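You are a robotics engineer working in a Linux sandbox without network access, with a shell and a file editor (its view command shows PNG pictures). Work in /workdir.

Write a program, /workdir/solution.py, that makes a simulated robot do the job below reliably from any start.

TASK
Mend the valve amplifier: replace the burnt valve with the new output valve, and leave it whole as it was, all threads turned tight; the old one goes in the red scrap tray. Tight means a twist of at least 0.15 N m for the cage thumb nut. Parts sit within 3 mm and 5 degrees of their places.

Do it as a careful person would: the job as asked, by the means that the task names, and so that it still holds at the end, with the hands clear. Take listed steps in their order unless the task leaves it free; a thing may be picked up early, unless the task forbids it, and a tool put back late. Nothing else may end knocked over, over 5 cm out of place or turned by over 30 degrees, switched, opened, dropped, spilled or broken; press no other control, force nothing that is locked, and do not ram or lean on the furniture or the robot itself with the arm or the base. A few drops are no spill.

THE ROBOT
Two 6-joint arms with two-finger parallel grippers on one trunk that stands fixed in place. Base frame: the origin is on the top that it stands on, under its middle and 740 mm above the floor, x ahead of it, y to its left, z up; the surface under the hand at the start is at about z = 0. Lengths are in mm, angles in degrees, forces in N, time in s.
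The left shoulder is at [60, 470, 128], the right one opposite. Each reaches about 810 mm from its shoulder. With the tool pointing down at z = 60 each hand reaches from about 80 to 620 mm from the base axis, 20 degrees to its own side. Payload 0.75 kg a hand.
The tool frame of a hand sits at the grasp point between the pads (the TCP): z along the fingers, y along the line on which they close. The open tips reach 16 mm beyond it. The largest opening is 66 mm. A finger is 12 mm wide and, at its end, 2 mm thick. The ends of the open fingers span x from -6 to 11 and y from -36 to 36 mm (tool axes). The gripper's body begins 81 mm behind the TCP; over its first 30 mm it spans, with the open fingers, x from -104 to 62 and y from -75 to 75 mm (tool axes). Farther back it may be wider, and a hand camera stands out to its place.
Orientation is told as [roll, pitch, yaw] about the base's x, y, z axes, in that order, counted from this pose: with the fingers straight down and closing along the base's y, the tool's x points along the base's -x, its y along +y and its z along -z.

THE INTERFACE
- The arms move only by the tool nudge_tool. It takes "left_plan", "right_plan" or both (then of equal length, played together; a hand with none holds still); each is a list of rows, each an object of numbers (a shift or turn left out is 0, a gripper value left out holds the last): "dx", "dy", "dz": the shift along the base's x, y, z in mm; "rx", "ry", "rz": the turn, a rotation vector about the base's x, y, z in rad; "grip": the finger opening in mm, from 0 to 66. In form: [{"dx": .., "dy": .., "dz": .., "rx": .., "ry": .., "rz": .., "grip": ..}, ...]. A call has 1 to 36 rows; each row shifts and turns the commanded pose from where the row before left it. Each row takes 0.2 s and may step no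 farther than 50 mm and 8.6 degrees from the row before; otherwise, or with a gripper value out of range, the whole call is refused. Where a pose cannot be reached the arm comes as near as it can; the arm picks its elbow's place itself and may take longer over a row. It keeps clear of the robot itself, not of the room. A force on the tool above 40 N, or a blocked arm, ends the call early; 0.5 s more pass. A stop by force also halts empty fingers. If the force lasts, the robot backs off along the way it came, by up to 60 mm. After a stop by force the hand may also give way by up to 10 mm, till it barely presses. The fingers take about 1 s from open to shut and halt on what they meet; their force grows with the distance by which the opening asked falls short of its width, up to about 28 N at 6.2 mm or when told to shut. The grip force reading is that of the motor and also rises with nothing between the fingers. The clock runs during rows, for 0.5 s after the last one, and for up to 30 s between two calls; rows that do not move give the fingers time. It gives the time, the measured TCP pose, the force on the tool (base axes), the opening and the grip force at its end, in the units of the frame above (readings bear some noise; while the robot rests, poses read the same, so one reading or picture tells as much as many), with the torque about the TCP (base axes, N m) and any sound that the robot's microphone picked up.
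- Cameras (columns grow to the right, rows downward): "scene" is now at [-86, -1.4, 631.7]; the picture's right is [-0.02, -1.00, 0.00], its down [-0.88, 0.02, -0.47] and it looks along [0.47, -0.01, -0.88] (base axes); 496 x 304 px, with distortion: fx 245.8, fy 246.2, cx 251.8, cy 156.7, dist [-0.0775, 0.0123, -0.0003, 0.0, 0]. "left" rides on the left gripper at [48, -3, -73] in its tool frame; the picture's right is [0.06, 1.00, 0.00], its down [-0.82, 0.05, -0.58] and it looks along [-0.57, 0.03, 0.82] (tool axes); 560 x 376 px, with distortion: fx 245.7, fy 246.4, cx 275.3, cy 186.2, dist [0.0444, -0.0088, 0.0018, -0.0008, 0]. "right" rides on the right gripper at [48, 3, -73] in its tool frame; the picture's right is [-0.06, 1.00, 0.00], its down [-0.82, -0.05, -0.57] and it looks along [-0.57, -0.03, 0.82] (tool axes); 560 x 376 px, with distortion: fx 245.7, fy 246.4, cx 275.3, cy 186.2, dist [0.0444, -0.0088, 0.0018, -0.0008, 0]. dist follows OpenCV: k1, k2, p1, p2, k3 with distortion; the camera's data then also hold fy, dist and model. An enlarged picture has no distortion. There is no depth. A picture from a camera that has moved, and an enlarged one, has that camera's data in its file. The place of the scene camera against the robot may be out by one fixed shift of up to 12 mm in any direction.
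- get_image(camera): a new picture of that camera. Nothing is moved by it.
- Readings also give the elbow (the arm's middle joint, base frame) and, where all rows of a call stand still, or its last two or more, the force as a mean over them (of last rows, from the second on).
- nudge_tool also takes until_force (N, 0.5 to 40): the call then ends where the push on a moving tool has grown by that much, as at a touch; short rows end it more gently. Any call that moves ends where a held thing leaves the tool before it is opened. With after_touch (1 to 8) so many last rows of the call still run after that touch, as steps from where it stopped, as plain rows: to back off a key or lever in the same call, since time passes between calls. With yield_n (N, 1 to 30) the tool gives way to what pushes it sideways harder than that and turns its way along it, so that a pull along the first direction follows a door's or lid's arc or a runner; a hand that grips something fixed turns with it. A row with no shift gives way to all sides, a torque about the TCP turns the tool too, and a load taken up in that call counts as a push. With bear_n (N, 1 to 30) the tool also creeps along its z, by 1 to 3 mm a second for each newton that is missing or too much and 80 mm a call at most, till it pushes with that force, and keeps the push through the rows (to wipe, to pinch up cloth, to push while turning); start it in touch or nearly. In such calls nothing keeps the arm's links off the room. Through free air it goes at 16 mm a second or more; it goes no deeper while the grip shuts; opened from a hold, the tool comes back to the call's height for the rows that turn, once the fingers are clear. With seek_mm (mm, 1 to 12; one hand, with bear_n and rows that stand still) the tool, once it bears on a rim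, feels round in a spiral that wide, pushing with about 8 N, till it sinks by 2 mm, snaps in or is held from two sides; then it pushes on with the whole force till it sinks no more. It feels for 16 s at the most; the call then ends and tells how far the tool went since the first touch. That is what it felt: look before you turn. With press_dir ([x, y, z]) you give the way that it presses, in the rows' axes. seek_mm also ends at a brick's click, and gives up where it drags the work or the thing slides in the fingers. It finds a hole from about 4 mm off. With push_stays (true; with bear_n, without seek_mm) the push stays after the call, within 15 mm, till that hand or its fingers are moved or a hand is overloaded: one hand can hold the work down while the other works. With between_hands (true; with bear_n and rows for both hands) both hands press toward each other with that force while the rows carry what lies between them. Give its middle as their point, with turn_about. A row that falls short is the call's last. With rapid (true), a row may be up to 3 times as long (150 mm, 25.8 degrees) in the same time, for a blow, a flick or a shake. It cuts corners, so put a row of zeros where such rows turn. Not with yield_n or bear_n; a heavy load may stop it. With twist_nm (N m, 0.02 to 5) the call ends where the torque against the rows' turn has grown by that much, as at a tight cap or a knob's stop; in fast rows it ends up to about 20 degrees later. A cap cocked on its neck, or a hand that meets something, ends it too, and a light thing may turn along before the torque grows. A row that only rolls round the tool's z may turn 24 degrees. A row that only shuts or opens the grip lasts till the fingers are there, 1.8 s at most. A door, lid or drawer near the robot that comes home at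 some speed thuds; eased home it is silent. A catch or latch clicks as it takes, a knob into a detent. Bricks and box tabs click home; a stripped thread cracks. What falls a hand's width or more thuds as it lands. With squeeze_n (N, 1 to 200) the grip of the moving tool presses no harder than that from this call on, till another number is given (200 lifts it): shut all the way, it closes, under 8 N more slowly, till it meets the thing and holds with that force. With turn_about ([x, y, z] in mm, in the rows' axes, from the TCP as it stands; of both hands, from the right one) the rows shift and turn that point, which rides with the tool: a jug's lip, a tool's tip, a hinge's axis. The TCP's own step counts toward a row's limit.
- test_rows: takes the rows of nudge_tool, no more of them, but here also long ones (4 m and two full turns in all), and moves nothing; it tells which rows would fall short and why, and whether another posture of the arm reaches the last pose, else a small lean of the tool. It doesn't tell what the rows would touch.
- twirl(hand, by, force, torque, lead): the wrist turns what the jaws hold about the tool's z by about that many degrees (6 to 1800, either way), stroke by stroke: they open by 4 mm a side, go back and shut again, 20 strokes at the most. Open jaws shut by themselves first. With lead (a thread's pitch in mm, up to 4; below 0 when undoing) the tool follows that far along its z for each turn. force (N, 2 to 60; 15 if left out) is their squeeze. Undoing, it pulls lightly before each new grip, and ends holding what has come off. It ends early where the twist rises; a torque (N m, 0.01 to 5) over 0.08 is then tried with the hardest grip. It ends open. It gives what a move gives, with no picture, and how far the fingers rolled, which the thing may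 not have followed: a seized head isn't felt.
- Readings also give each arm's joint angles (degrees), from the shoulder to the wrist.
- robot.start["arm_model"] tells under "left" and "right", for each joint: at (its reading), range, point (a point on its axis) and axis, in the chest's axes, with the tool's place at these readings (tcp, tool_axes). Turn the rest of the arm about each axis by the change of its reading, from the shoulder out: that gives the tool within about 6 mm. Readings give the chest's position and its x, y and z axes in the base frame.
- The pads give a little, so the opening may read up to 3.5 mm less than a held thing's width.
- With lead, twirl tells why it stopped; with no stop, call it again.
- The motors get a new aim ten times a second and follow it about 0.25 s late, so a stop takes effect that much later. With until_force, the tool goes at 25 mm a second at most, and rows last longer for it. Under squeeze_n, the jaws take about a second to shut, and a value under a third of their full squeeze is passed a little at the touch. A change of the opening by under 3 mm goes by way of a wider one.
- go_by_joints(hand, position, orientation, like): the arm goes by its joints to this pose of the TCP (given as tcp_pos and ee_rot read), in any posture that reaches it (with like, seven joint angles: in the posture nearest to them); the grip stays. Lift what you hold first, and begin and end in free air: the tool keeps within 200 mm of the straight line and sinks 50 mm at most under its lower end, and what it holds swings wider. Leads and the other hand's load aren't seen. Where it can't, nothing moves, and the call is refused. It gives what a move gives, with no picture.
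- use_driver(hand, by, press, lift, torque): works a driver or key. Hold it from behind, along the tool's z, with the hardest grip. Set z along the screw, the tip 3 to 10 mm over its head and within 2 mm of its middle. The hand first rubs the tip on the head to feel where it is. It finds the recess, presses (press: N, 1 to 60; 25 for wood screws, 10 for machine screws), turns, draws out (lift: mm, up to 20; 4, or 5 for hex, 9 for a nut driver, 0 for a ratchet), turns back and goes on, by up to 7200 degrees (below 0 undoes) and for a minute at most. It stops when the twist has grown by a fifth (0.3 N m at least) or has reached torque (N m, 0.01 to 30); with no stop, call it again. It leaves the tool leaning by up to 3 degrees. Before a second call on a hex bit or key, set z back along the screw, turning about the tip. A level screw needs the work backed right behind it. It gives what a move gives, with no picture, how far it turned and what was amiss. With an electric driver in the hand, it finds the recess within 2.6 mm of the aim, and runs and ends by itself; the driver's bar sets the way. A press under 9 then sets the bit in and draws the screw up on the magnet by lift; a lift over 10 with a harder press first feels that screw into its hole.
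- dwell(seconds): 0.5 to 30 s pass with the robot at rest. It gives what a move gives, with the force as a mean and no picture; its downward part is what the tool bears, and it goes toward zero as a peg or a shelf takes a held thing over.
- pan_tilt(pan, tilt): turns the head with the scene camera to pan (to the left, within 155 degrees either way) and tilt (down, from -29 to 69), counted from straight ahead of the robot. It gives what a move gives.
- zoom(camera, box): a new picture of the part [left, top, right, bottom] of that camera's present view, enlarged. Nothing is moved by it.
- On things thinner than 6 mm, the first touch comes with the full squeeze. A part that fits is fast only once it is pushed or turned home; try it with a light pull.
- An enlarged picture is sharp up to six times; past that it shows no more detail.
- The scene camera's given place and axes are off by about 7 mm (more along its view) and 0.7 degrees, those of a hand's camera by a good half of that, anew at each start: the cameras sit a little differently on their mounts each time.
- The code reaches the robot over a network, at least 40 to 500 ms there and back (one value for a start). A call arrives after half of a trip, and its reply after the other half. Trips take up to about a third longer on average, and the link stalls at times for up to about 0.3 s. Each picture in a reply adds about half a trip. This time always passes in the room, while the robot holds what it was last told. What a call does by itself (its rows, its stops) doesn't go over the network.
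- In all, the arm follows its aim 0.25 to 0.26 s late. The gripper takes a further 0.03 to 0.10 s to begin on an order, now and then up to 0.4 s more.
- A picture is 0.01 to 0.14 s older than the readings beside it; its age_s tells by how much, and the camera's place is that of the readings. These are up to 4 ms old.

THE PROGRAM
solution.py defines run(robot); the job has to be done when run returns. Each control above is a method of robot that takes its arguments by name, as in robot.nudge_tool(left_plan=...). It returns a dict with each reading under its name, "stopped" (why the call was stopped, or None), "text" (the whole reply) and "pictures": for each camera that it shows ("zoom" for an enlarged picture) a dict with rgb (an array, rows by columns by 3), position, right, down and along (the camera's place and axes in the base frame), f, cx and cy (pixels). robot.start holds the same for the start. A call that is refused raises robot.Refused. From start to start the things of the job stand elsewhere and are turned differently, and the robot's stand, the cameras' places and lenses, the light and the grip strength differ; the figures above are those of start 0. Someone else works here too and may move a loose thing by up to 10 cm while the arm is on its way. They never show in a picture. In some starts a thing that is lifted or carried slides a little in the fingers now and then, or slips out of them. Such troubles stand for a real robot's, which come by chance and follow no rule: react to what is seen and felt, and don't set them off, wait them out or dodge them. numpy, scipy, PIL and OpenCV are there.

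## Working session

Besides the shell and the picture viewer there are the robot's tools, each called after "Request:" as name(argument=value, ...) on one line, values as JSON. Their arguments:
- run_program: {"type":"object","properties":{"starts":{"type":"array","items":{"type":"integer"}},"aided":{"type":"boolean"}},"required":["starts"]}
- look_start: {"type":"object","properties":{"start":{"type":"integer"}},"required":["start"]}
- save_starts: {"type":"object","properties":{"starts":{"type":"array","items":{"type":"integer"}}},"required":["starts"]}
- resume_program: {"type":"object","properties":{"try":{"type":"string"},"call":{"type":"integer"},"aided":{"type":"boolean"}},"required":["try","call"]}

Start 0 reads:
time: 0.0
left_tcp_pos: [271.4, 100.3, 299.6]
left_ee_rot: [1.0, 0.7, -0.2]
left_force: [-0.2, 0.3, 0.1]
left_ft_torque: [-0.02, -0.07, 0.02]
left_finger_gap: 65.6
left_grip_force: 0.1
left_joint angles: [60.2, 17.9, 0.0, 51.8, 0.1, 111.6, 60.0]
left_elbow: [133.4, 342.5, 395.3]
right_tcp_pos: [306.7, -176.5, 300.8]
right_ee_rot: [-0.8, 0.7, 0.2]
right_force: [-1.0, 0.2, 0.4]
right_ft_torque: [0.02, 0.01, 0.02]
right_finger_gap: 65.9
right_grip_force: 0.0
right_joint angles: [49.9, 7.6, 0.0, 66.4, 0.0, 107.1, 49.7]
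right_elbow: [121.1, -391.7, 419.2]
chest position: [-0.2, -0.2, 128.0]
chest axes: [[1.0, -0.0002, 0.0], [0.0002, 1.0, 0.0], [0.0, 0.0, 1.0]]
head pan, tilt: [-1.1, 61.8]
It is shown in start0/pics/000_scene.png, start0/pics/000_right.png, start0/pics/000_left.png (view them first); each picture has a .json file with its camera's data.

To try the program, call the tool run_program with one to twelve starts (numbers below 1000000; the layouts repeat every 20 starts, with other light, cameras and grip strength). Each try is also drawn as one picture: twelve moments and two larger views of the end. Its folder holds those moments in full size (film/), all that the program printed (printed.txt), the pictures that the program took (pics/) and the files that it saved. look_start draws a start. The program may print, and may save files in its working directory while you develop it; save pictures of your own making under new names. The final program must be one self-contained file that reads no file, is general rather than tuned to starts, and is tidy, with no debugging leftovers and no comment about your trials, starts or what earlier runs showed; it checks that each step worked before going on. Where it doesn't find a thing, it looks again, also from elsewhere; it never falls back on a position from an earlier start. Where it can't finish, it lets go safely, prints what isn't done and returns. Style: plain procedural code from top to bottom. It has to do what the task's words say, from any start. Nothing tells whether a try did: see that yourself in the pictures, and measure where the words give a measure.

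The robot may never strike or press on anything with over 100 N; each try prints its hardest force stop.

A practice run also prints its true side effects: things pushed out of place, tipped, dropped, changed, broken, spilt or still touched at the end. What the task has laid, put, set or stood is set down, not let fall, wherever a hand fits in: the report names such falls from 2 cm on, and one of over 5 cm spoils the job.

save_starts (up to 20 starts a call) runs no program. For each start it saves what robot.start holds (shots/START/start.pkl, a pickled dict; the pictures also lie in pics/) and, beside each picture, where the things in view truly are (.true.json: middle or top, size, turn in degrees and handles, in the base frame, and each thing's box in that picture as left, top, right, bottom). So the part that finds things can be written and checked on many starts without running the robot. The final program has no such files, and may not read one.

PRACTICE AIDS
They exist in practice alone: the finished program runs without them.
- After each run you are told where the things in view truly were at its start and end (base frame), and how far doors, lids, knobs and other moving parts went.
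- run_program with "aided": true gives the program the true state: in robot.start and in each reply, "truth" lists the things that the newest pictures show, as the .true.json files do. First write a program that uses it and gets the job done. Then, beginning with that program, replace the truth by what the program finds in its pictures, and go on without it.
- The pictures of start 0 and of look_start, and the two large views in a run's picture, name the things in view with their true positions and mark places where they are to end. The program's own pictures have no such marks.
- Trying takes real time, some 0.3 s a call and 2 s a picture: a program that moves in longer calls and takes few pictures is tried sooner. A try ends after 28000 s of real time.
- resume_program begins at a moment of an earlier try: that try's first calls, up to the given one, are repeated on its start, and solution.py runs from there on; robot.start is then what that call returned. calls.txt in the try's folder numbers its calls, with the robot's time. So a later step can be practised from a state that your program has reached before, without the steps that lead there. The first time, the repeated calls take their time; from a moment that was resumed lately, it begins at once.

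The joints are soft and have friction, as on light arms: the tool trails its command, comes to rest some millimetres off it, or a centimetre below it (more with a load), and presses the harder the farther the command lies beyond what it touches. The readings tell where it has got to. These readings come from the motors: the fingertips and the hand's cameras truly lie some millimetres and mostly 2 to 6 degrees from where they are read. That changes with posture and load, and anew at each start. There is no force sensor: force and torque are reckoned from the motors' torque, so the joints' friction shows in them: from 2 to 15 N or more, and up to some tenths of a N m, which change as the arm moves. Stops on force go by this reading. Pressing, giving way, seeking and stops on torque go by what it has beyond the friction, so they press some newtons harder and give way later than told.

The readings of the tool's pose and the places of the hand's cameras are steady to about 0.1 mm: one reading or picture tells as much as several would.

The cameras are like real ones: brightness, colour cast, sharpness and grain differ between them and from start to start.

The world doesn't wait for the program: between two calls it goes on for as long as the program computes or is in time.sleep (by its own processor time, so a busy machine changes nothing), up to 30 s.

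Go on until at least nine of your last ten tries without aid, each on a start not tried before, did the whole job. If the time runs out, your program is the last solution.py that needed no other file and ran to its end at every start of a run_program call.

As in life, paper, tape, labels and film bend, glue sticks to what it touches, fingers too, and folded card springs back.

```bash
cd /workdir; ls -laR . | head -50; cat start0/pics/*.json; nproc; free -g; python3 -c "import cv2, scipy, numpy; print(cv2.__version__, scipy.__version__, numpy.__version__)"
```

```text
.:
total 16
drwxr-xr-x  4 agent agent 4096 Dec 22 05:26 .
drwxr-xr-x 22 root  root  4096 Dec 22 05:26 ..
drwxr-xr-x  2 agent agent 4096 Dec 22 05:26 pics
drwxr-xr-x  3 agent agent 4096 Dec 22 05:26 start0

./pics:
total 8
drwxr-xr-x 2 agent agent 4096 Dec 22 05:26 .
drwxr-xr-x 4 agent agent 4096 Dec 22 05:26 ..

./start0:
total 12
drwxr-xr-x 3 agent agent 4096 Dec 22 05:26 .
drwxr-xr-x 4 agent agent 4096 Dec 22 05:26 ..
drwxr-xr-x 2 agent agent 4096 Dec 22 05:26 pics

./start0/pics:
total 776
drwxr-xr-x 2 agent agent   4096 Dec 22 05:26 .
drwxr-xr-x 3 agent agent   4096 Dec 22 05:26 ..
-rw-r--r-- 1 agent agent    272 Jan  1  1970 000_left.json
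-rw-r--r-- 1 agent agent 281776 Jan  1  1970 000_left.png
-rw-r--r-- 1 agent agent    277 Jan  1  1970 000_right.json
-rw-r--r-- 1 agent agent 268562 Jan  1  1970 000_right.png
-rw-r--r-- 1 agent agent    270 Jan  1  1970 000_scene.json
-rw-r--r-- 1 agent agent 219753 Jan  1  1970 000_scene.png
{"position": [225.0, 96.4, 374.1], "right": [-0.0562, 0.9982, 0.0182], "down": [0.8232, 0.0361, 0.5666], "along": [0.565, 0.0469, -0.8238], "f": 245.7, "cx": 275.3, "cy": 186.2, "fy": 246.4, "dist": [0.0444, -0.0088, 0.0018, -0.0008, 0], "model": "radial", "age_s": 0.041}{"position": [259.5, -173.5, 374.8], "right": [0.0572, 0.9983, -0.0147], "down": [0.8234, -0.0389, 0.5661], "along": [0.5645, -0.0445, -0.8242], "f": 245.7, "cx": 275.3, "cy": 186.2, "fy": 246.4, "dist": [0.0444, -0.0088, 0.0018, -0.0008, 0], "model": "radial", "age_s": 0.032}{"position": [-86.0, -1.4, 631.7], "right": [-0.0196, -0.9998, 0.0], "down": [-0.8814, 0.0173, -0.4721], "along": [0.472, -0.0092, -0.8816], "f": 245.8, "cx": 251.8, "cy": 156.7, "fy": 246.2, "dist": [-0.0775, 0.0123, -0.0003, 0.0, 0], "model": "radial", "age_s": 0.051}2
               total        used        free      shared  buff/cache   available
Mem:               3           0           3           0           0           3
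Swap:              0           0           0
4.12.0 1.16.1 2.3.5
```

View /workdir/start0/pics/000_scene.png

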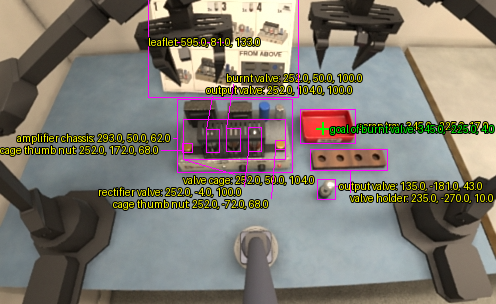

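View /workdir/start0/pics/000_left.png

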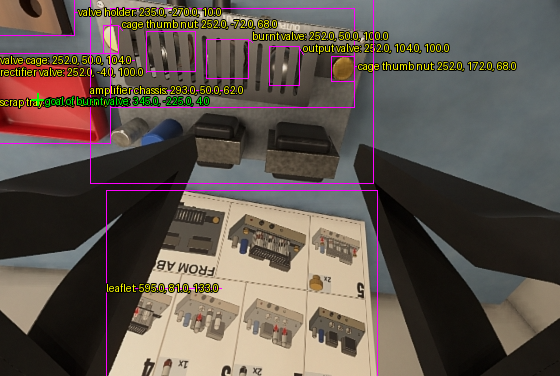

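View /workdir/start0/pics/000_right.png

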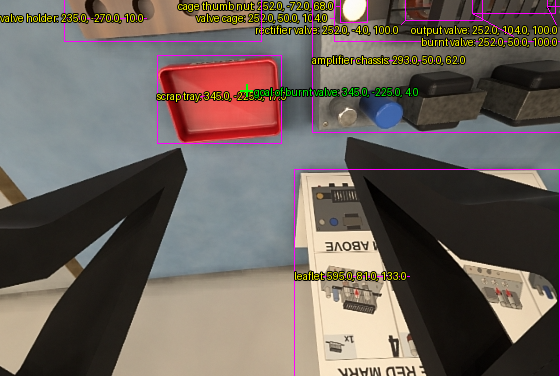

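Request:
save_starts(starts=[0,1,2,3,4,5,6,7,8,9,10,11,12,13,14,15,16,17,18,19])

```text
shots/0: start.pkl, pics/000_scene.true.json, pics/000_right.true.json, pics/000_left.true.json
shots/1: start.pkl, pics/000_scene.true.json, pics/000_right.true.json, pics/000_left.true.json
shots/2: start.pkl, pics/000_scene.true.json, pics/000_right.true.json, pics/000_left.true.json
shots/3: start.pkl, pics/000_scene.true.json, pics/000_right.true.json, pics/000_left.true.json
shots/4: start.pkl, pics/000_scene.true.json, pics/000_right.true.json, pics/000_left.true.json
shots/5: start.pkl, pics/000_scene.true.json, pics/000_right.true.json, pics/000_left.true.json
shots/6: start.pkl, pics/000_scene.true.json, pics/000_right.true.json, pics/000_left.true.json
shots/7: start.pkl, pics/000_scene.true.json, pics/000_right.true.json, pics/000_left.true.json
shots/8: start.pkl, pics/000_scene.true.json, pics/000_right.true.json, pics/000_left.true.json
shots/9: start.pkl, pics/000_scene.true.json, pics/000_right.true.json, pics/000_left.true.json
shots/10: start.pkl, pics/000_scene.true.json, pics/000_right.true.json, pics/000_left.true.json
shots/11: start.pkl, pics/000_scene.true.json, pics/000_right.true.json, pics/000_left.true.json
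shots/12: start.pkl, pics/000_scene.true.json, pics/000_right.true.json, pics/000_left.true.json
shots/13: start.pkl, pics/000_scene.true.json, pics/000_right.true.json, pics/000_left.true.json
shots/14: start.pkl, pics/000_scene.true.json, pics/000_right.true.json, pics/000_left.true.json
shots/15: start.pkl, pics/000_scene.true.json, pics/000_right.true.json, pics/000_left.true.json
shots/16: start.pkl, pics/000_scene.true.json, pics/000_right.true.json, pics/000_left.true.json
shots/17: start.pkl, pics/000_scene.true.json, pics/000_right.true.json, pics/000_left.true.json
shots/18: start.pkl, pics/000_scene.true.json, pics/000_right.true.json, pics/000_left.true.json
shots/19: start.pkl, pics/000_scene.true.json, pics/000_right.true.json, pics/000_left.true.json
```

Request:
look_start(start=1)

```text
time: 0.0
left_tcp_pos: [287.7, 206.2, 300.7]
left_ee_rot: [0.9, 0.8, -0.2]
left_force: [-0.2, 0.4, 0.4]
left_ft_torque: [0.01, 0.0, 0.0]
left_finger_gap: 65.8
left_grip_force: 0.1
left_joint angles: [49.2, 0.4, 0.0, 75.6, 0.1, 105.2, 48.9]
left_elbow: [98.9, 421.8, 427.0]
right_tcp_pos: [272.5, -94.9, 299.3]
right_ee_rot: [-1.1, 0.7, 0.4]
right_force: [0.6, -0.2, -0.1]
right_ft_torque: [0.02, -0.02, 0.02]
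right_finger_gap: 66.0
right_grip_force: 0.2
right_joint angles: [60.5, 19.4, 0.0, 49.6, 0.1, 112.3, 60.0]
right_elbow: [137.1, -336.5, 391.4]
chest position: [-0.1, -0.1, 127.9]
chest axes: [[1.0, -0.0002, 0.0], [0.0002, 1.0, 0.0], [0.0, 0.0, 1.0]]
head pan, tilt: [-17.8, 68.8]
pictures: runs/002_start1/pics/000_scene.png, runs/002_start1/pics/000_right.png, runs/002_start1/pics/000_left.png
```

```bash
cd /workdir; cat shots/0/pics/000_scene.true.json; echo; python3 -c "
import pickle
d=pickle.load(open('shots/0/start.pkl','rb'))
for k,v in d.items():
    if k=='pictures':
        for c,p in v.items(): print(c,{kk:(vv if kk!='rgb' else vv.shape) for kk,vv in p.items()})
    else: print(k,repr(v))
"
```

```text
{"time_s": 0.0, "things": [{"name": "valve cage", "centre": [252.0, 50.0, 104.0], "size": [272.0, 54.0, 96.0], "yaw": -90.0, "tilt": 0, "foot_top_z": [56.0, 152.0], "box": [183, 119, 285, 159]}, {"name": "output valve", "centre": [252.0, 104.0, 100.0], "size": [32.0, 32.0, 86.0], "yaw": -90.0, "tilt": 0, "foot_top_z": [57.0, 143.0], "box": [206, 129, 219, 152]}, {"name": "output valve", "centre": [135.0, -181.0, 43.0], "size": [32.0, 32.0, 86.0], "yaw": 143.0, "tilt": 0, "foot_top_z": [0.0, 86.0], "box": [317, 179, 335, 199]}, {"name": "rectifier valve", "centre": [252.0, -4.0, 100.0], "size": [32.0, 32.0, 86.0], "yaw": -90.0, "tilt": 0, "foot_top_z": [57.0, 143.0], "box": [248, 127, 261, 151]}, {"name": "cage thumb nut", "centre": [252.0, 172.0, 68.0], "size": [24.0, 24.0, 19.0], "yaw": -90.0, "tilt": 0, "foot_top_z": [58.0, 77.0], "box": [182, 143, 192, 152]}, {"name": "cage thumb nut", "centre": [252.0, -72.0, 68.0], "size": [24.0, 24.0, 19.0], "yaw": -90.0, "tilt": 0, "foot_top_z": [58.0, 77.0], "box": [275, 140, 285, 149]}, {"name": "burnt valve", "centre":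 [252.0, 50.0, 100.0], "size": [32.0, 32.0, 86.0], "yaw": -90.0, "tilt": 0, "foot_top_z": [57.0, 143.0], "box": [226, 128, 240, 151]}, {"name": "red scrap tray", "top": [345.0, -225.0, 4.0], "size": [144.0, 94.0], "yaw": -90.0}, {"name": "amplifier chassis", "centre": [293.0, 50.0, 62.0], "size": [300.0, 184.0, 124.0], "yaw": -90.0, "tilt": 0, "foot_top_z": [0.0, 124.0], "box": [177, 99, 292, 172]}, {"name": "scrap tray", "centre": [345.0, -225.0, 17.0], "size": [150.0, 100.0, 34.0], "yaw": -90.0, "tilt": 0, "foot_top_z": [0.0, 34.0], "box": [300, 109, 355, 143]}, {"name": "valve holder", "centre": [235.0, -270.0, 10.0], "size": [52.0, 208.0, 20.0], "yaw": 0.0, "tilt": 0, "foot_top_z": [0.0, 20.0], "box": [310, 149, 387, 170]}, {"name": "leaflet", "centre": [595.0, 81.0, 133.0], "size": [420.0, 193.0, 265.0], "yaw": -95.0, "tilt": 0, "foot_top_z": [0.0, 265.0], "box": [148, -11, 298, 97]}]}
stopped None
text 'time: 0.0\nleft_tcp_pos: [271.4, 100.3, 299.6]\nleft_ee_rot: [1.0, 0.7, -0.2]\nleft_force: [-0.2, 0.3, 0.1]\nleft_ft_torque: [-0.02, -0.07, 0.02]\nleft_finger_gap: 65.6\nleft_grip_force: 0.1\nleft_joint angles: [60.2, 17.9, 0.0, 51.8, 0.1, 111.6, 60.0]\nleft_elbow: [133.4, 342.5, 395.3]\nright_tcp_pos: [306.7, -176.5, 300.8]\nright_ee_rot: [-0.8, 0.7, 0.2]\nright_force: [-1.0, 0.2, 0.4]\nright_ft_torque: [0.02, 0.01, 0.02]\nright_finger_gap: 65.9\nright_grip_force: 0.0\nright_joint angles: [49.9, 7.6, 0.0, 66.4, 0.0, 107.1, 49.7]\nright_elbow: [121.1, -391.7, 419.2]\nchest position: [-0.2, -0.2, 128.0]\nchest axes: [[1.0, -0.0002, 0.0], [0.0002, 1.0, 0.0], [0.0, 0.0, 1.0]]\nhead pan, tilt: [-1.1, 61.8]'
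time 0.0
left_tcp_pos [271.4, 100.3, 299.6]
left_ee_rot [1.0, 0.7, -0.2]
left_force [-0.2, 0.3, 0.1]
left_ft_torque [-0.02, -0.07, 0.02]
left_finger_gap 65.6
left_grip_force 0.1
left_joint angles [60.2, 17.9, 0.0, 51.8, 0.1, 111.6, 60.0]
left_elbow [133.4, 342.5, 395.3]
right_tcp_pos [306.7, -176.5, 300.8]
right_ee_rot [-0.8, 0.7, 0.2]
right_force [-1.0, 0.2, 0.4]
right_ft_torque [0.02, 0.01, 0.02]
right_finger_gap 65.9
right_grip_force 0.0
right_joint angles [49.9, 7.6, 0.0, 66.4, 0.0, 107.1, 49.7]
right_elbow [121.1, -391.7, 419.2]
chest position [-0.2, -0.2, 128.0]
chest axes [[1.0, -0.0002, 0.0], [0.0002, 1.0, 0.0], [0.0, 0.0, 1.0]]
head pan, tilt [-1.1, 61.8]
scene {'position': array([-86. ,  -1.4, 631.7]), 'right': array([-0.0196, -0.9998,  0.    ]), 'down': array([-0.8814,  0.0173, -0.4721]), 'along': array([ 0.472 , -0.0092, -0.8816]), 'f': 245.8, 'cx': 251.8, 'cy': 156.7, 'fy': 246.2, 'dist': array([-0.0775,  0.0123, -0.0003,  0.    ,  0.    ]), 'model': 'radial', 'age_s': 0.051, 'rgb': (304, 496, 3)}
right {'position': array([ 259.5, -173.5,  374.8]), 'right': array([ 0.0572,  0.9983, -0.0147]), 'down': array([ 0.8234, -0.0389,  0.5661]), 'along': array([ 0.5645, -0.0445, -0.8242]), 'f': 245.7, 'cx': 275.3, 'cy': 186.2, 'fy': 246.4, 'dist': array([ 0.0444, -0.0088,  0.0018, -0.0008,  0.    ]), 'model': 'radial', 'age_s': 0.032, 'rgb': (376, 560, 3)}
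left {'position': array([225. ,  96.4, 374.1]), 'right': array([-0.0562,  0.9982,  0.0182]), 'down': array([0.8232, 0.0361, 0.5666]), 'along': array([ 0.565 ,  0.0469, -0.8238]), 'f': 245.7, 'cx': 275.3, 'cy': 186.2, 'fy': 246.4, 'dist': array([ 0.0444, -0.0088,  0.0018, -0.0008,  0.    ]), 'model': 'radial', 'age_s': 0.041, 'rgb': (376, 560, 3)}
arm_model {'left': {'at': [60.19, 17.9, 0.0, 51.77, 0.13, 111.56, 60.04], 'range': [[-175.0, 175.0], [-104.0, 70.0], [0.0, 0.0], [2.0, 178.0], [-175.0, 175.0], [-105.0, 126.0], [-175.0, 175.0]], 'point': [[60.0, 470.0, -48.0], [60.0, 470.0, 0.0], [60.0, 470.0, 0.0], [134.0, 340.8, 267.2], [227.2, 178.1, 336.7], [273.9, 96.8, 371.4], [272.6, 98.6, 266.7]], 'axis': [[0.0, 0.0, -1.0], [0.8677, 0.4972, 0.0], [0.0, 0.0, 0.0], [0.8677, 0.4972, 0.0], [-0.4662, 0.8136, -0.3474], [0.868, 0.4965, -0.0021], [0.0125, -0.0176, 0.9998]], 'slides': [False, False, False, False, False, False, False], 'tcp': [271.4, 100.3, 171.7], 'tool_axes': [[-0.9999, 0.0025, 0.0117], [0.0028, 0.9998, 0.0175], [-0.0117, 0.0176, -0.9998]]}, 'right': {'at': [49.94, 7.61, 0.0, 66.35, 0.04, 107.14, 49.71], 'range': [[-175.0, 175.0], [-104.0, 70.0], [0.0, 0.0], [2.0, 178.0], [-175.0, 175.0], [-105.0, 126.0], [-175.0, 175.0]], 'point': [[60.0, -470.0, -48.0], [60.0, -470.0, 0.0], [60.0, -470.0, 0.0], [123.6, -394.4, 289.5], [247.3, -247.3, 344.7], [309.1, -173.7, 372.4], [307.8, -175.2, 267.6]], 'axis': [[0.0, 0.0, 1.0], [-0.7654, 0.6436, 0.0], [0.0, 0.0, 0.0], [-0.7654, 0.6436, 0.0], [0.6185, 0.7356, 0.2762], [-0.7655, 0.6434, 0.0007], [-0.013, -0.0143, -0.9998]], 'slides': [False, False, False, False, False, False, False], 'tcp': [306.6, -176.6, 172.7], 'tool_axes': [[-0.9999, -0.0033, 0.0123], [-0.0035, 0.9999, -0.0143], [-0.0122, -0.0143, -0.9998]]}}
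```

```bash
cd /workdir; python3 -c "
import pickle, numpy as np, cv2
ims=[]
for i in range(20):
    d=pickle.load(open(f'shots/{i}/start.pkl','rb'))
    im=d['pictures']['scene']['rgb'][:,:,::-1].copy()
    cv2.putText(im,str(i),(5,20),0,0.7,(0,255,255),2)
    ims.append(im)
for k in range(2):
    sub=ims[k*10:(k+1)*10]+[np.zeros_like(ims[0])]*2
    cv2.imwrite(f'pics/all{k}.png',np.vstack([np.hstack(sub[r*3:r*3+3]) for r in range(4)]))
"
```

```text
(no output)
```

View /workdir/pics/all0.png

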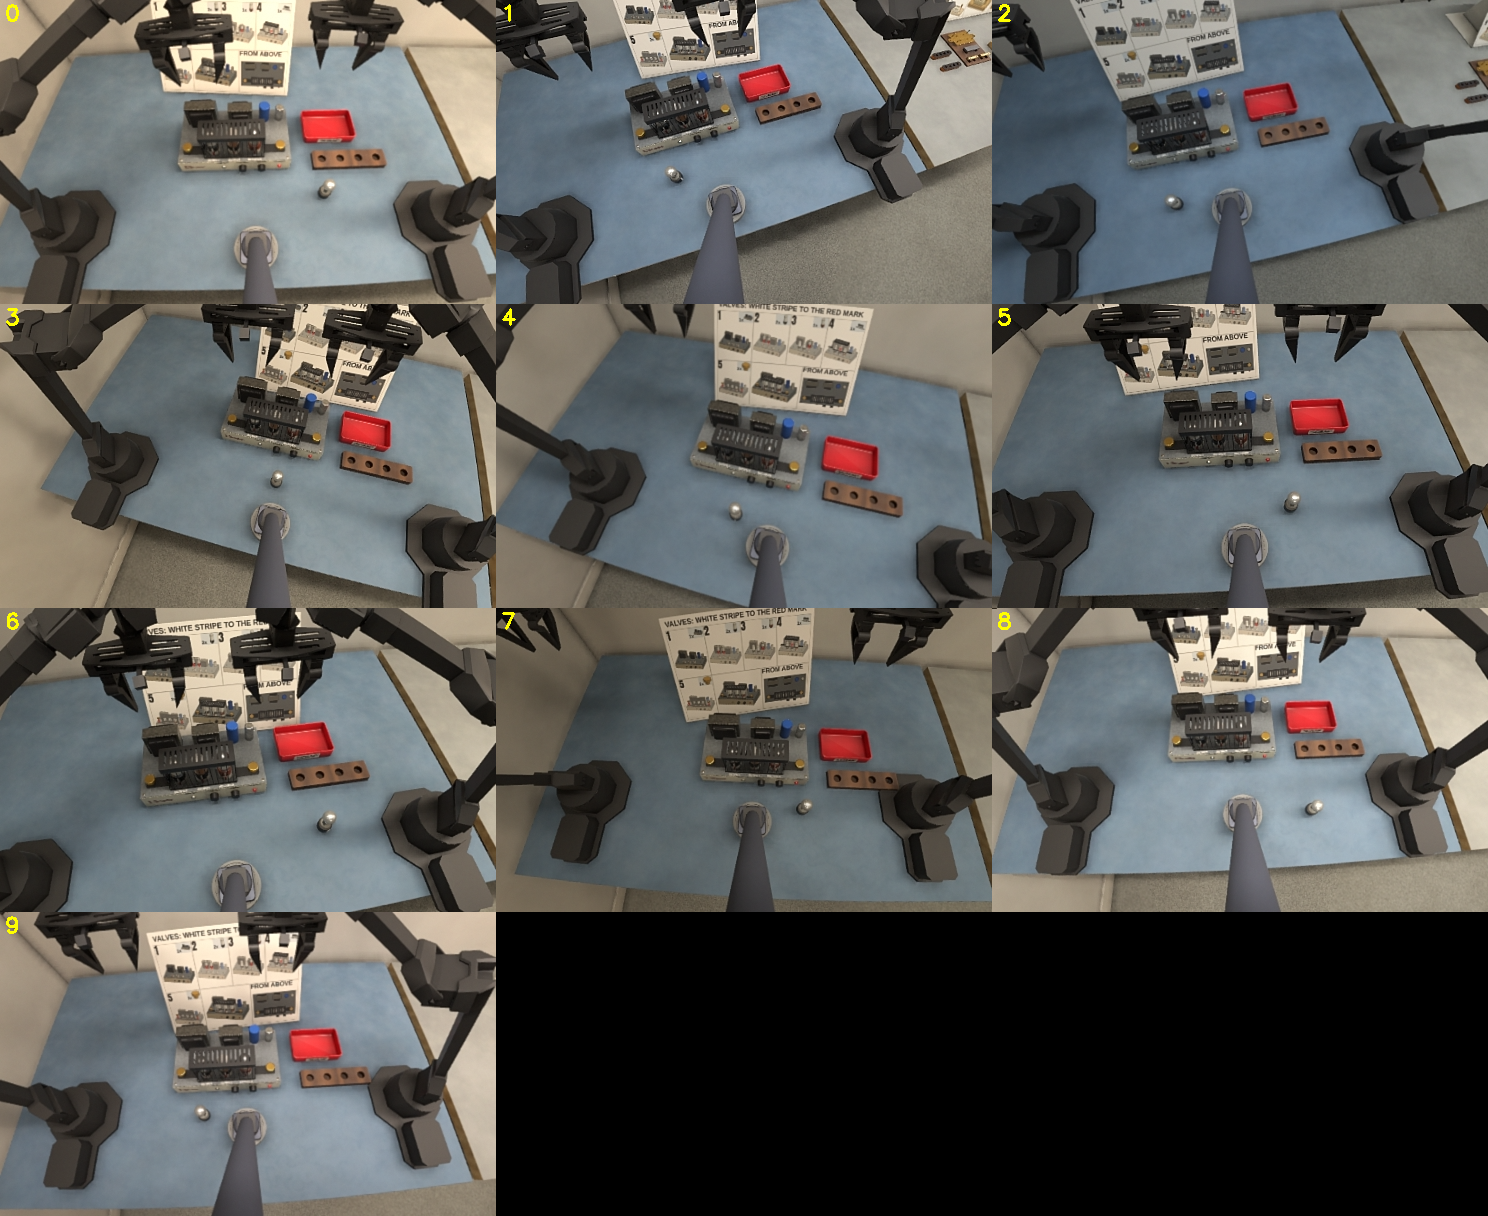

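View /workdir/pics/all1.png

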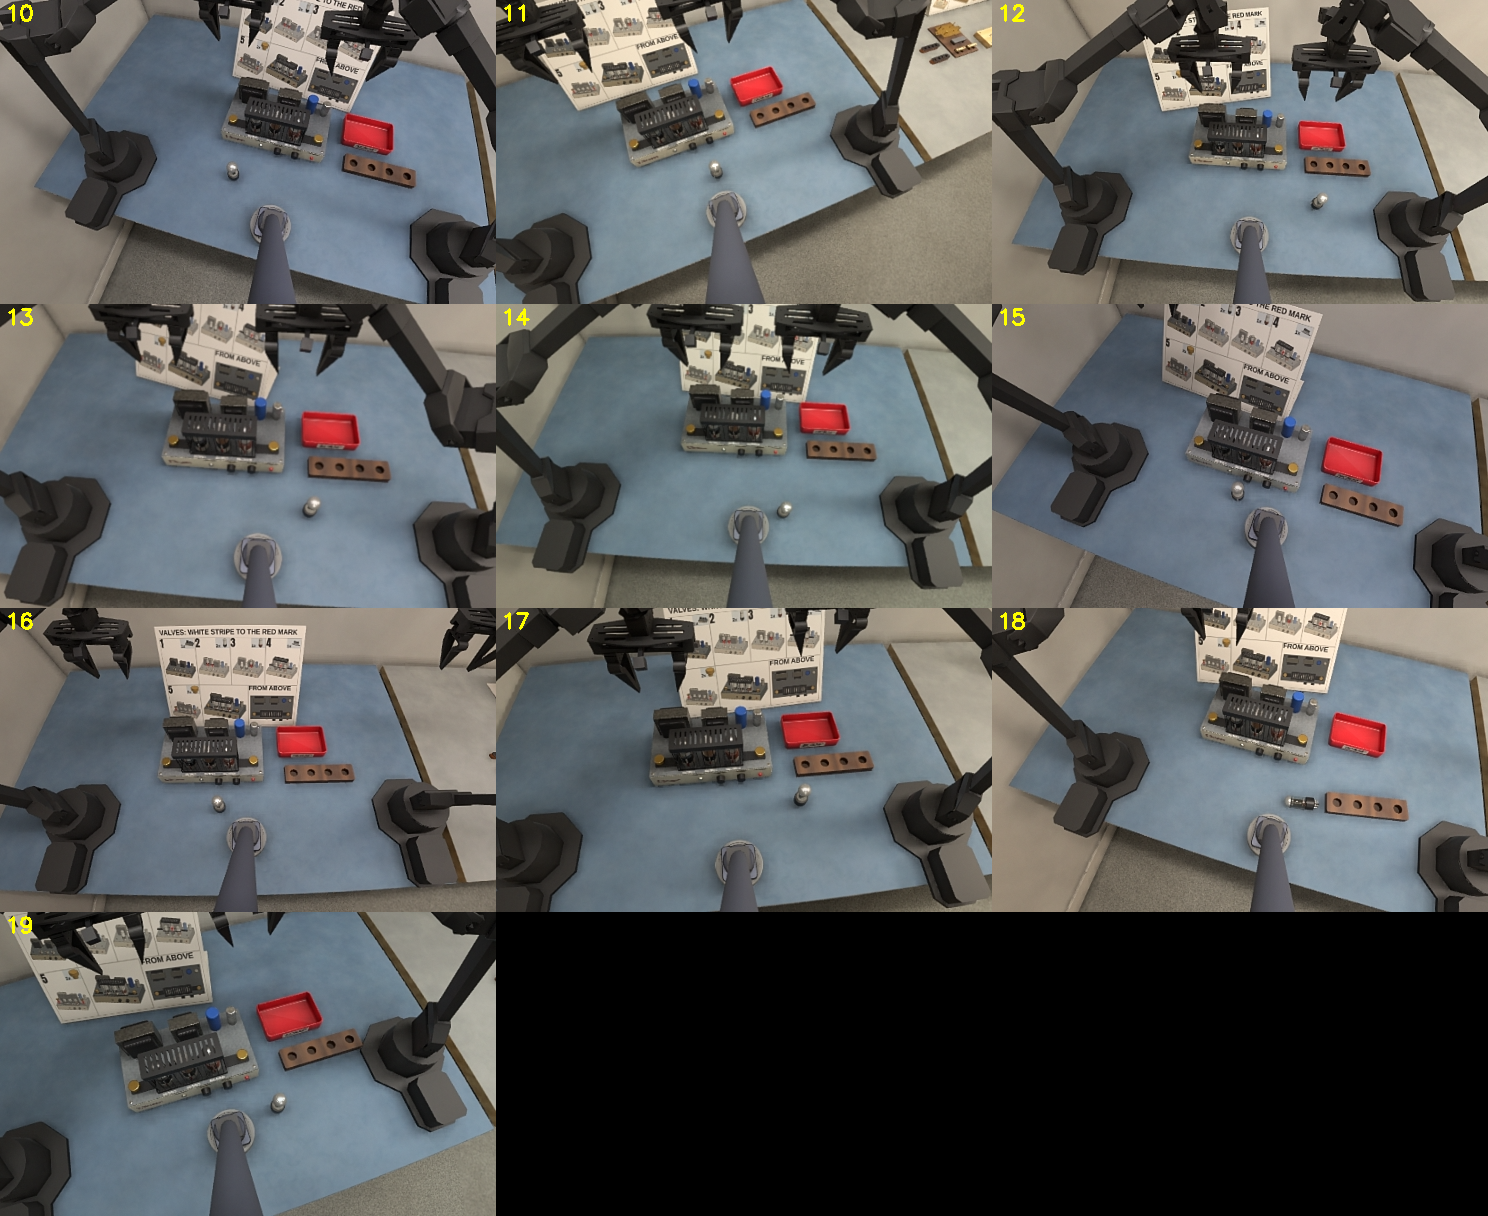

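```bash
cd /workdir; python3 -c "
import json
for i in range(20):
    d=json.load(open(f'shots/{i}/pics/000_scene.true.json'))
    print(i,' | '.join(f\"{t['name'].replace(' valve','').replace('cage thumb ','').replace('amplifier ','').replace('valve ','')[:7]} {int(t['centre'][0])},{int(t['centre'][1])},{int(t['yaw'])}\" for t in sorted(d['things'],key=lambda t:t['name']) if 'centre' in t))
print(set((t['name'],tuple(t['size']),t['centre'][2]) for i in range(20) for t in json.load(open(f'shots/{i}/pics/000_scene.true.json'))['things'] if 'centre' in t))
"
```

```text
0 chassis 293,50,-90 | burnt 252,50,-90 | nut 252,172,-90 | nut 252,-72,-90 | leaflet 595,81,-95 | output 252,104,-90 | output 135,-181,143 | rectifi 252,-4,-90 | scrap t 345,-225,-90 | cage 252,50,-90 | holder 235,-270,0
1 chassis 293,50,-90 | burnt 252,50,-90 | nut 252,172,-90 | nut 252,-72,-90 | leaflet 577,-54,-97 | output 252,104,-90 | output 114,111,-36 | rectifi 252,-4,-90 | scrap t 345,-225,-90 | cage 252,50,-90 | holder 235,-270,0
2 chassis 243,100,-90 | burnt 202,100,-90 | nut 202,222,-90 | nut 202,-22,-90 | leaflet 524,91,-86 | output 202,154,-90 | output 42,138,111 | rectifi 202,46,-90 | scrap t 295,-175,-90 | cage 202,100,-90 | holder 185,-220,0
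3 chassis 293,50,-90 | burnt 252,50,-90 | nut 252,172,-90 | nut 252,-72,-90 | leaflet 532,-54,-89 | output 252,104,-90 | output 114,8,144 | rectifi 252,-4,-90 | scrap t 345,-225,-90 | cage 252,50,-90 | holder 235,-270,0
4 chassis 243,100,-90 | burnt 202,100,-90 | nut 202,222,-90 | nut 202,-22,-90 | leaflet 520,64,-82 | output 202,154,-90 | output 60,93,-83 | rectifi 202,46,-90 | scrap t 295,-175,-90 | cage 202,100,-90 | holder 185,-220,0
5 chassis 293,50,-90 | burnt 252,50,-90 | nut 252,172,-90 | nut 252,-72,-90 | leaflet 588,145,-85 | output 252,104,-90 | output 92,-113,174 | rectifi 252,-4,-90 | scrap t 345,-225,-90 | cage 252,50,-90 | holder 235,-270,0
6 chassis 293,50,-90 | burnt 252,50,-90 | nut 252,172,-90 | nut 252,-72,-90 | leaflet 508,-26,-90 | output 252,104,-90 | output 102,-216,-77 | rectifi 252,-4,-90 | scrap t 345,-225,-90 | cage 252,50,-90 | holder 235,-270,0
7 chassis 193,0,-90 | burnt 152,0,-90 | nut 152,122,-90 | nut 152,-122,-90 | leaflet 454,48,-77 | output 152,54,-90 | output 41,-135,90 | rectifi 152,-54,-90 | scrap t 245,-275,-90 | cage 152,0,-90 | holder 135,-320,0
8 chassis 243,50,-90 | burnt 202,50,-90 | nut 202,172,-90 | nut 202,-72,-90 | leaflet 514,-5,-84 | output 202,104,-90 | output 5,-183,43 | rectifi 202,-4,-90 | scrap t 295,-225,-90 | cage 202,50,-90 | holder 185,-270,0
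9 chassis 193,50,-90 | burnt 152,50,-90 | nut 152,172,-90 | nut 152,-72,-90 | leaflet 430,23,-86 | output 152,104,-90 | output 41,115,72 | rectifi 152,-4,-90 | scrap t 245,-225,-90 | cage 152,50,-90 | holder 135,-270,0
10 chassis 293,50,-90 | burnt 252,50,-90 | nut 252,172,-90 | nut 252,-72,-90 | leaflet 540,30,-97 | output 252,104,-90 | output 109,129,42 | rectifi 252,-4,-90 | scrap t 345,-225,-90 | cage 252,50,-90 | holder 235,-270,0
11 chassis 293,50,-90 | burnt 252,50,-90 | nut 252,172,-90 | nut 252,-72,-90 | leaflet 583,143,-91 | output 252,104,-90 | output 110,-11,-134 | rectifi 252,-4,-90 | scrap t 345,-225,-90 | cage 252,50,-90 | holder 235,-270,0
12 chassis 293,50,-90 | burnt 252,50,-90 | nut 252,172,-90 | nut 252,-72,-90 | leaflet 569,173,-76 | output 252,104,-90 | output 105,-190,177 | rectifi 252,-4,-90 | scrap t 345,-225,-90 | cage 252,50,-90 | holder 235,-270,0
13 chassis 293,100,-90 | burnt 252,100,-90 | nut 252,222,-90 | nut 252,-22,-90 | leaflet 557,191,-106 | output 252,154,-90 | output 116,-114,74 | rectifi 252,46,-90 | scrap t 345,-175,-90 | cage 252,100,-90 | holder 235,-220,0
14 chassis 293,50,-90 | burnt 252,50,-90 | nut 252,172,-90 | nut 252,-72,-90 | leaflet 526,29,-95 | output 252,104,-90 | output 43,-88,140 | rectifi 252,-4,-90 | scrap t 345,-225,-90 | cage 252,50,-90 | holder 235,-270,0
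15 chassis 193,100,-90 | burnt 152,100,-90 | nut 152,222,-90 | nut 152,-22,-90 | leaflet 422,226,-97 | output 152,154,-90 | output 63,90,-73 | rectifi 152,46,-90 | scrap t 245,-175,-90 | cage 152,100,-90 | holder 135,-220,0
16 chassis 243,100,-90 | burnt 202,100,-90 | nut 202,222,-90 | nut 202,-22,-90 | leaflet 464,39,-92 | output 202,154,-90 | output 85,73,170 | rectifi 202,46,-90 | scrap t 295,-175,-90 | cage 202,100,-90 | holder 185,-220,0
17 chassis 293,50,-90 | burnt 252,50,-90 | nut 252,172,-90 | nut 252,-72,-90 | leaflet 541,-75,-86 | output 252,104,-90 | output 139,-160,107 | rectifi 252,-4,-90 | scrap t 345,-225,-90 | cage 252,50,-90 | holder 235,-270,0
18 chassis 293,100,-90 | burnt 252,100,-90 | nut 252,222,-90 | nut 252,-22,-90 | leaflet 540,152,-81 | output 252,154,-90 | output 106,-61,-172 | rectifi 252,46,-90 | scrap t 345,-175,-90 | cage 252,100,-90 | holder 143,-224,10
19 chassis 193,50,-90 | burnt 152,50,-90 | nut 152,172,-90 | nut 152,-72,-90 | leaflet 486,145,-99 | output 152,104,-90 | output 28,-116,137 | rectifi 152,-4,-90 | scrap t 245,-225,-90 | cage 152,50,-90 | holder 135,-270,0
{('valve holder', (52.0, 208.0, 20.0), 10.0), ('output valve', (32.0, 32.0, 86.0), 15.0), ('burnt valve', (32.0, 32.0, 86.0), 100.0), ('output valve', (32.0, 32.0, 86.0), 43.0), ('cage thumb nut', (24.0, 24.0, 19.0), 68.0), ('valve cage', (272.0, 54.0, 96.0), 104.0), ('amplifier chassis', (300.0, 184.0, 124.0), 62.0), ('rectifier valve', (32.0, 32.0, 86.0), 100.0), ('scrap tray', (150.0, 100.0, 34.0), 17.0), ('output valve', (32.0, 32.0, 86.0), 100.0), ('leaflet', (420.0, 193.0, 265.0), 133.0)}
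```

```bash
cd /workdir; cat > solution.py <<'EOF'
import numpy as np
def run(robot):
    print(robot.start.keys())
    print([m for m in dir(robot) if not m.startswith('_')])
    r=robot.pan_tilt(pan=0,tilt=45)
    print(r['text'])
    r=robot.get_image(camera='scene')
    print(r['text'])
    for box in ([150,60,330,190],[165,75,250,135],[235,75,320,135],[165,125,250,185],[235,125,320,185]):
        r=robot.zoom(camera='scene',box=box)
        print(r['text'], {k:(v if k!='rgb' else v.shape) for k,v in r['pictures']['zoom'].items()})
    r=robot.pan_tilt(pan=0,tilt=65)
    r=robot.get_image(camera='scene')
    r=robot.zoom(camera='scene',box=[160,100,300,200])
    print(r)
EOF
```

```text
(no output)
```

Request:
run_program(starts=[16], aided=true)

```text
start 16: the program ran to its end; ended at 4 s after 10 calls; force stops 0; side effects: none; picture: runs/003_start16/film.png
truly, at the start (base frame, mm): valve cage middle [202.0, 100.0, 104.0], turned -90.0 degrees; output valve middle [202.0, 154.0, 100.0], turned -90.0 degrees; output valve middle [85.0, 73.0, 43.0], turned 170.0 degrees; rectifier valve middle [202.0, 46.0, 100.0], turned -90.0 degrees; cage thumb nut middle [202.0, 222.0, 68.0], turned -90.0 degrees; cage thumb nut middle [202.0, -22.0, 68.0], turned -90.0 degrees; burnt valve middle [202.0, 100.0, 100.0], turned -90.0 degrees; red scrap tray top [295.0, -175.0, 4.0], turned -90.0 degrees; amplifier chassis middle [243.0, 100.0, 62.0], turned -90.0 degrees; leaflet middle [464.0, 39.0, 133.0], turned -92.0 degrees; valve holder middle [185.0, -220.0, 10.0], turned 0.0 degrees; scrap tray middle [295.0, -175.0, 17.0], turned -90.0 degrees
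truly, at the end (base frame, mm): valve cage middle [202.0, 100.0, 104.0], turned -90.0 degrees; output valve middle [202.0, 154.0, 100.0], turned -90.0 degrees; output valve middle [85.0, 73.0, 43.0], turned 170.0 degrees; rectifier valve middle [202.0, 46.0, 100.0], turned -90.0 degrees; cage thumb nut middle [202.0, 222.0, 68.0], turned -90.0 degrees; cage thumb nut middle [202.0, -22.0, 68.0], turned -90.0 degrees; burnt valve middle [202.0, 100.0, 100.0], turned -90.0 degrees; red scrap tray top [295.0, -175.0, 4.0], turned -90.0 degrees; amplifier chassis middle [243.0, 100.0, 62.0], turned -90.0 degrees; leaflet middle [464.0, 39.0, 133.0], turned -92.0 degrees; valve holder middle [185.0, -220.0, 10.0], turned 0.0 degrees; scrap tray middle [295.0, -175.0, 17.0], turned -90.0 degrees
0, 46.0, 100.0], 'size': [32.0, 32.0, 86.0], 'yaw': -90.0, 'tilt': 0, 'foot_top_z': [57.0, 143.0]}, {'name': 'cage thumb nut', 'centre': [202.0, 222.0, 68.0], 'size': [24.0, 24.0, 19.0], 'yaw': -90.0, 'tilt': 0, 'foot_top_z': [58.0, 77.0]}, {'name': 'cage thumb nut', 'centre': [202.0, -22.0, 68.0], 'size': [24.0, 24.0, 19.0], 'yaw': -90.0, 'tilt': 0, 'foot_top_z': [58.0, 77.0]}, {'name': 'burnt valve', 'centre': [202.0, 100.0, 100.0], 'size': [32.0, 32.0, 86.0], 'yaw': -90.0, 'tilt': 0, 'foot_top_z': [57.0, 143.0]}, {'name': 'red scrap tray', 'top': [295.0, -175.0, 4.0], 'size': [144.0, 94.0], 'yaw': -90.0}, {'name': 'amplifier chassis', 'centre': [243.0, 100.0, 62.0], 'size': [300.0, 184.0, 124.0], 'yaw': -90.0, 'tilt': 0, 'foot_top_z': [0.0, 124.0]}, {'name': 'leaflet', 'centre': [464.0, 39.0, 133.0], 'size': [420.0, 193.0, 265.0], 'yaw': -92.0, 'tilt': 0, 'foot_top_z': [0.0, 265.0]}, {'name': 'valve holder', 'centre': [185.0, -220.0, 10.0], 'size': [52.0, 208.0, 20.0], 'yaw': 0.0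, 'tilt': 0, 'foot_top_z': [0.0, 20.0]}, {'name': 'scrap tray', 'centre': [295.0, -175.0, 17.0], 'size': [150.0, 100.0, 34.0], 'yaw': -90.0, 'tilt': 0, 'foot_top_z': [0.0, 34.0]}], 'pictures': {'zoom': {'position': array([-9.070e+01, -2.000e-01,  6.278e+02]), 'right': array([-0.0017, -1.    ,  0.    ]), 'down': array([-0.906 ,  0.0015, -0.4233]), 'along': array([ 4.233e-01, -7.000e-04, -9.060e-01]), 'f': 676.9, 'cx': 315.3, 'cy': 173.1, 'age_s': 0.09, 'rgb': array([[[ 69,  79,  88],
        [ 68,  78,  87],
        [ 69,  79,  88],
        ...,
        [ 96, 108, 123],
        [ 96, 108, 123],
        [ 95, 108, 122]],

       [[ 68,  78,  87],
        [ 67,  77,  86],
        [ 68,  78,  87],
        ...,
        [ 96, 108, 123],
        [ 97, 109, 124],
        [ 97, 109, 124]],

       [[ 67,  77,  84],
        [ 67,  77,  85],
        [ 67,  77,  85],
        ...,
        [ 97, 109, 124],
        [ 96, 108, 123],
        [ 97, 109, 125]],

       ...,

       [[ 97, 109, 121],
        [ 96, 109, 120],
        [ 96, 109, 121],
        ...,
        [111, 125, 139],
        [110, 123, 138],
        [110, 123, 138]],

       [[ 95, 108, 119],
        [ 95, 108, 120],
        [ 95, 108, 120],
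        ...,
        [111, 125, 139],
        [111, 125, 140],
        [110, 124, 139]],

       [[ 97, 109, 121],
        [ 96, 109, 120],
        [ 96, 109, 120],
        ...,
        [113, 126, 141],
        [110, 125, 139],
        [109, 124, 139]]], shape=(305, 496, 3), dtype=uint8)}}}
```

```bash
cd /workdir; ls -R runs/003_start16; cat runs/003_start16/calls.txt; cut -c1-600 runs/003_start16/printed.txt | head -40
```

```text
runs/003_start16:
calls.txt
film
film.png
pics
printed.txt
solution.py

runs/003_start16/film:
00_0s.png
01_0s.png
02_1s.png
03_1s.png
04_1s.png
05_1s.png
06_4s.png
07_4s.png
08_4s.png
09_4s.png
10_4s.png
11_4s.png

runs/003_start16/pics:
000_left.json
000_left.png
000_right.json
000_right.png
000_scene.json
000_scene.png
002_scene.json
002_scene.png
003_zoom.json
003_zoom.png
004_zoom.json
004_zoom.png
005_zoom.json
005_zoom.png
006_zoom.json
006_zoom.png
007_zoom.json
007_zoom.png
009_scene.json
009_scene.png
010_zoom.json
010_zoom.png
1 1.3 s pan_tilt
2 1.4 s get_image
3 1.6 s zoom
4 1.7 s zoom
5 1.9 s zoom
6 2.0 s zoom
7 2.2 s zoom
8 3.6 s pan_tilt
9 3.7 s get_image
10 3.8 s zoom
dict_keys(['stopped', 'text', 'time', 'left_tcp_pos', 'left_ee_rot', 'left_force', 'left_ft_torque', 'left_finger_gap', 'left_grip_force', 'left_joint angles', 'left_elbow', 'right_tcp_pos', 'right_ee_rot', 'right_force', 'right_ft_torque', 'right_finger_gap', 'right_grip_force', 'right_joint angles', 'right_elbow', 'chest position', 'chest axes', 'head pan, tilt', 'truth', 'pictures', 'arm_model'])
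['Refused', 'start']
time: 1.3
left_tcp_pos: [305.7, 286.5, 300.8]
left_ee_rot: [0.7, 0.8, 0.0]
left_force: [1.2, -0.1, 0.8]
left_ft_torque: [0.0, 0.06, -0.03]
left_finger_gap: 66.0
left_grip_force: 0.0
left_joint angles: [36.8, -7.8, 0.0, 84.9, 0.0, 104.0, 36.7]
left_elbow: [72.5, 456.5, 434.8]
right_tcp_pos: [300.4, -469.5, 323.9]
right_ee_rot: [-0.1, 1.0, 0.4]
right_force: [0.8, -0.4, 0.6]
right_ft_torque: [0.05, 0.12, 0.0]
right_finger_gap: 66.1
right_grip_force: 0.2
right_joint angles: [0.2, -19.0, 0.0, 91.1, -0.1, 109.0, -0.3]
right_elbow: [17.8, -470.3, 431.0]
chest position: [0.2, 0.1, 128.0]
chest axes: [[1.0, 0.0, 0.0], [0.0, 1.0, 0.0], [0.0, 0.0, 1.0]]
head pan, tilt: [-0.1, 44.9]
taken
2.29 times; it has an f, cx and cy of its own {'position': array([-6.440e+01, -2.000e-01,  6.569e+02]), 'right': array([-0.0017, -1.    ,  0.    ]), 'down': array([-0.7063,  0.0012, -0.7079]), 'along': array([ 0.7079, -0.0012, -0.7063]), 'f': 515.7, 'cx': 276.3, 'cy': 227.6, 'age_s': 0.078, 'rgb': (305, 496, 3)}
4.95 times; it has an f, cx and cy of its own {'position': array([-6.440e+01, -2.000e-01,  6.569e+02]), 'right': array([-0.0017, -1.    ,  0.    ]), 'down': array([-0.7063,  0.0012, -0.7079]), 'along': array([ 0.7079, -0.0012, -0.7063]), 'f': 1114.8, 'cx': 471.8, 'cy': 412.4, 'age_s': 0.095, 'rgb': (305, 496, 3)}
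4.98 times; it has an f, cx and cy of its own {'position': array([-6.440e+01, -2.000e-01,  6.569e+02]), 'right': array([-0.0017, -1.    ,  0.    ]), 'down': array([-0.7063,  0.0012, -0.7079]), 'along': array([ 0.7079, -0.0012, -0.7063]), 'f': 1121.5, 'cx': 117.6, 'cy': 413.1, 'age_s': 0.088, 'rgb': (305, 496, 3)}
5.03 times; it has an f, cx and cy of its own {'position': array([-6.440e+01, -2.000e-01,  6.569e+02]), 'right': array([-0.0017, -1.    ,  0.    ]), 'down': array([-0.7063,  0.0012, -0.7079]), 'along': array([ 0.7079, -0.0012, -0.7063]), 'f': 1133.3, 'cx': 473.7, 'cy': 161.0, 'age_s': 0.081, 'rgb': (305, 496, 3)}
5.05 times; it has an f, cx and cy of its own {'position': array([-6.440e+01, -2.000e-01,  6.569e+02]), 'right': array([-0.0017, -1.    ,  0.    ]), 'down': array([-0.7063,  0.0012, -0.7079]), 'along': array([ 0.7079, -0.0012, -0.7063]), 'f': 1136.7, 'cx': 116.7, 'cy': 161.0, 'age_s': 0.074, 'rgb': (305, 496, 3)}
{'stopped': None, 'text': '3.00 times; it has an f, cx and cy of its own', '3.00 times; it has an f, cx and cy of its own': '', 'truth': [{'name': 'valve cage', 'centre': [202.0, 100.0, 104.0], 'size': [272.0, 54.0, 96.0], 'yaw': -90.0, 'tilt': 0, 'foot_top_z': [56.0, 152.0]}, {'name': 'output valve', 'centre': [202.0, 154.0, 100.0], 'size': [32.0, 32.0, 86.0], 'yaw': -90.0, 'tilt': 0, 'foot_top_z': [57.0, 143.0]}, {'name': 'output valve', 'centre': [85.0, 73.0, 43.0], 'size': [32.0, 32.0, 86.0], 'yaw': 170.0, 'tilt': 0, 'foot_top_z': [0.0, 86.0]}, {'name': 'rectifier valve', 'centre': [202.0,
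        [ 68,  78,  87],
        [ 69,  79,  88],
        ...,
        [ 96, 108, 123],
        [ 96, 108, 123],
        [ 95, 108, 122]],

       [[ 68,  78,  87],
        [ 67,  77,  86],
        [ 68,  78,  87],
        ...,
```

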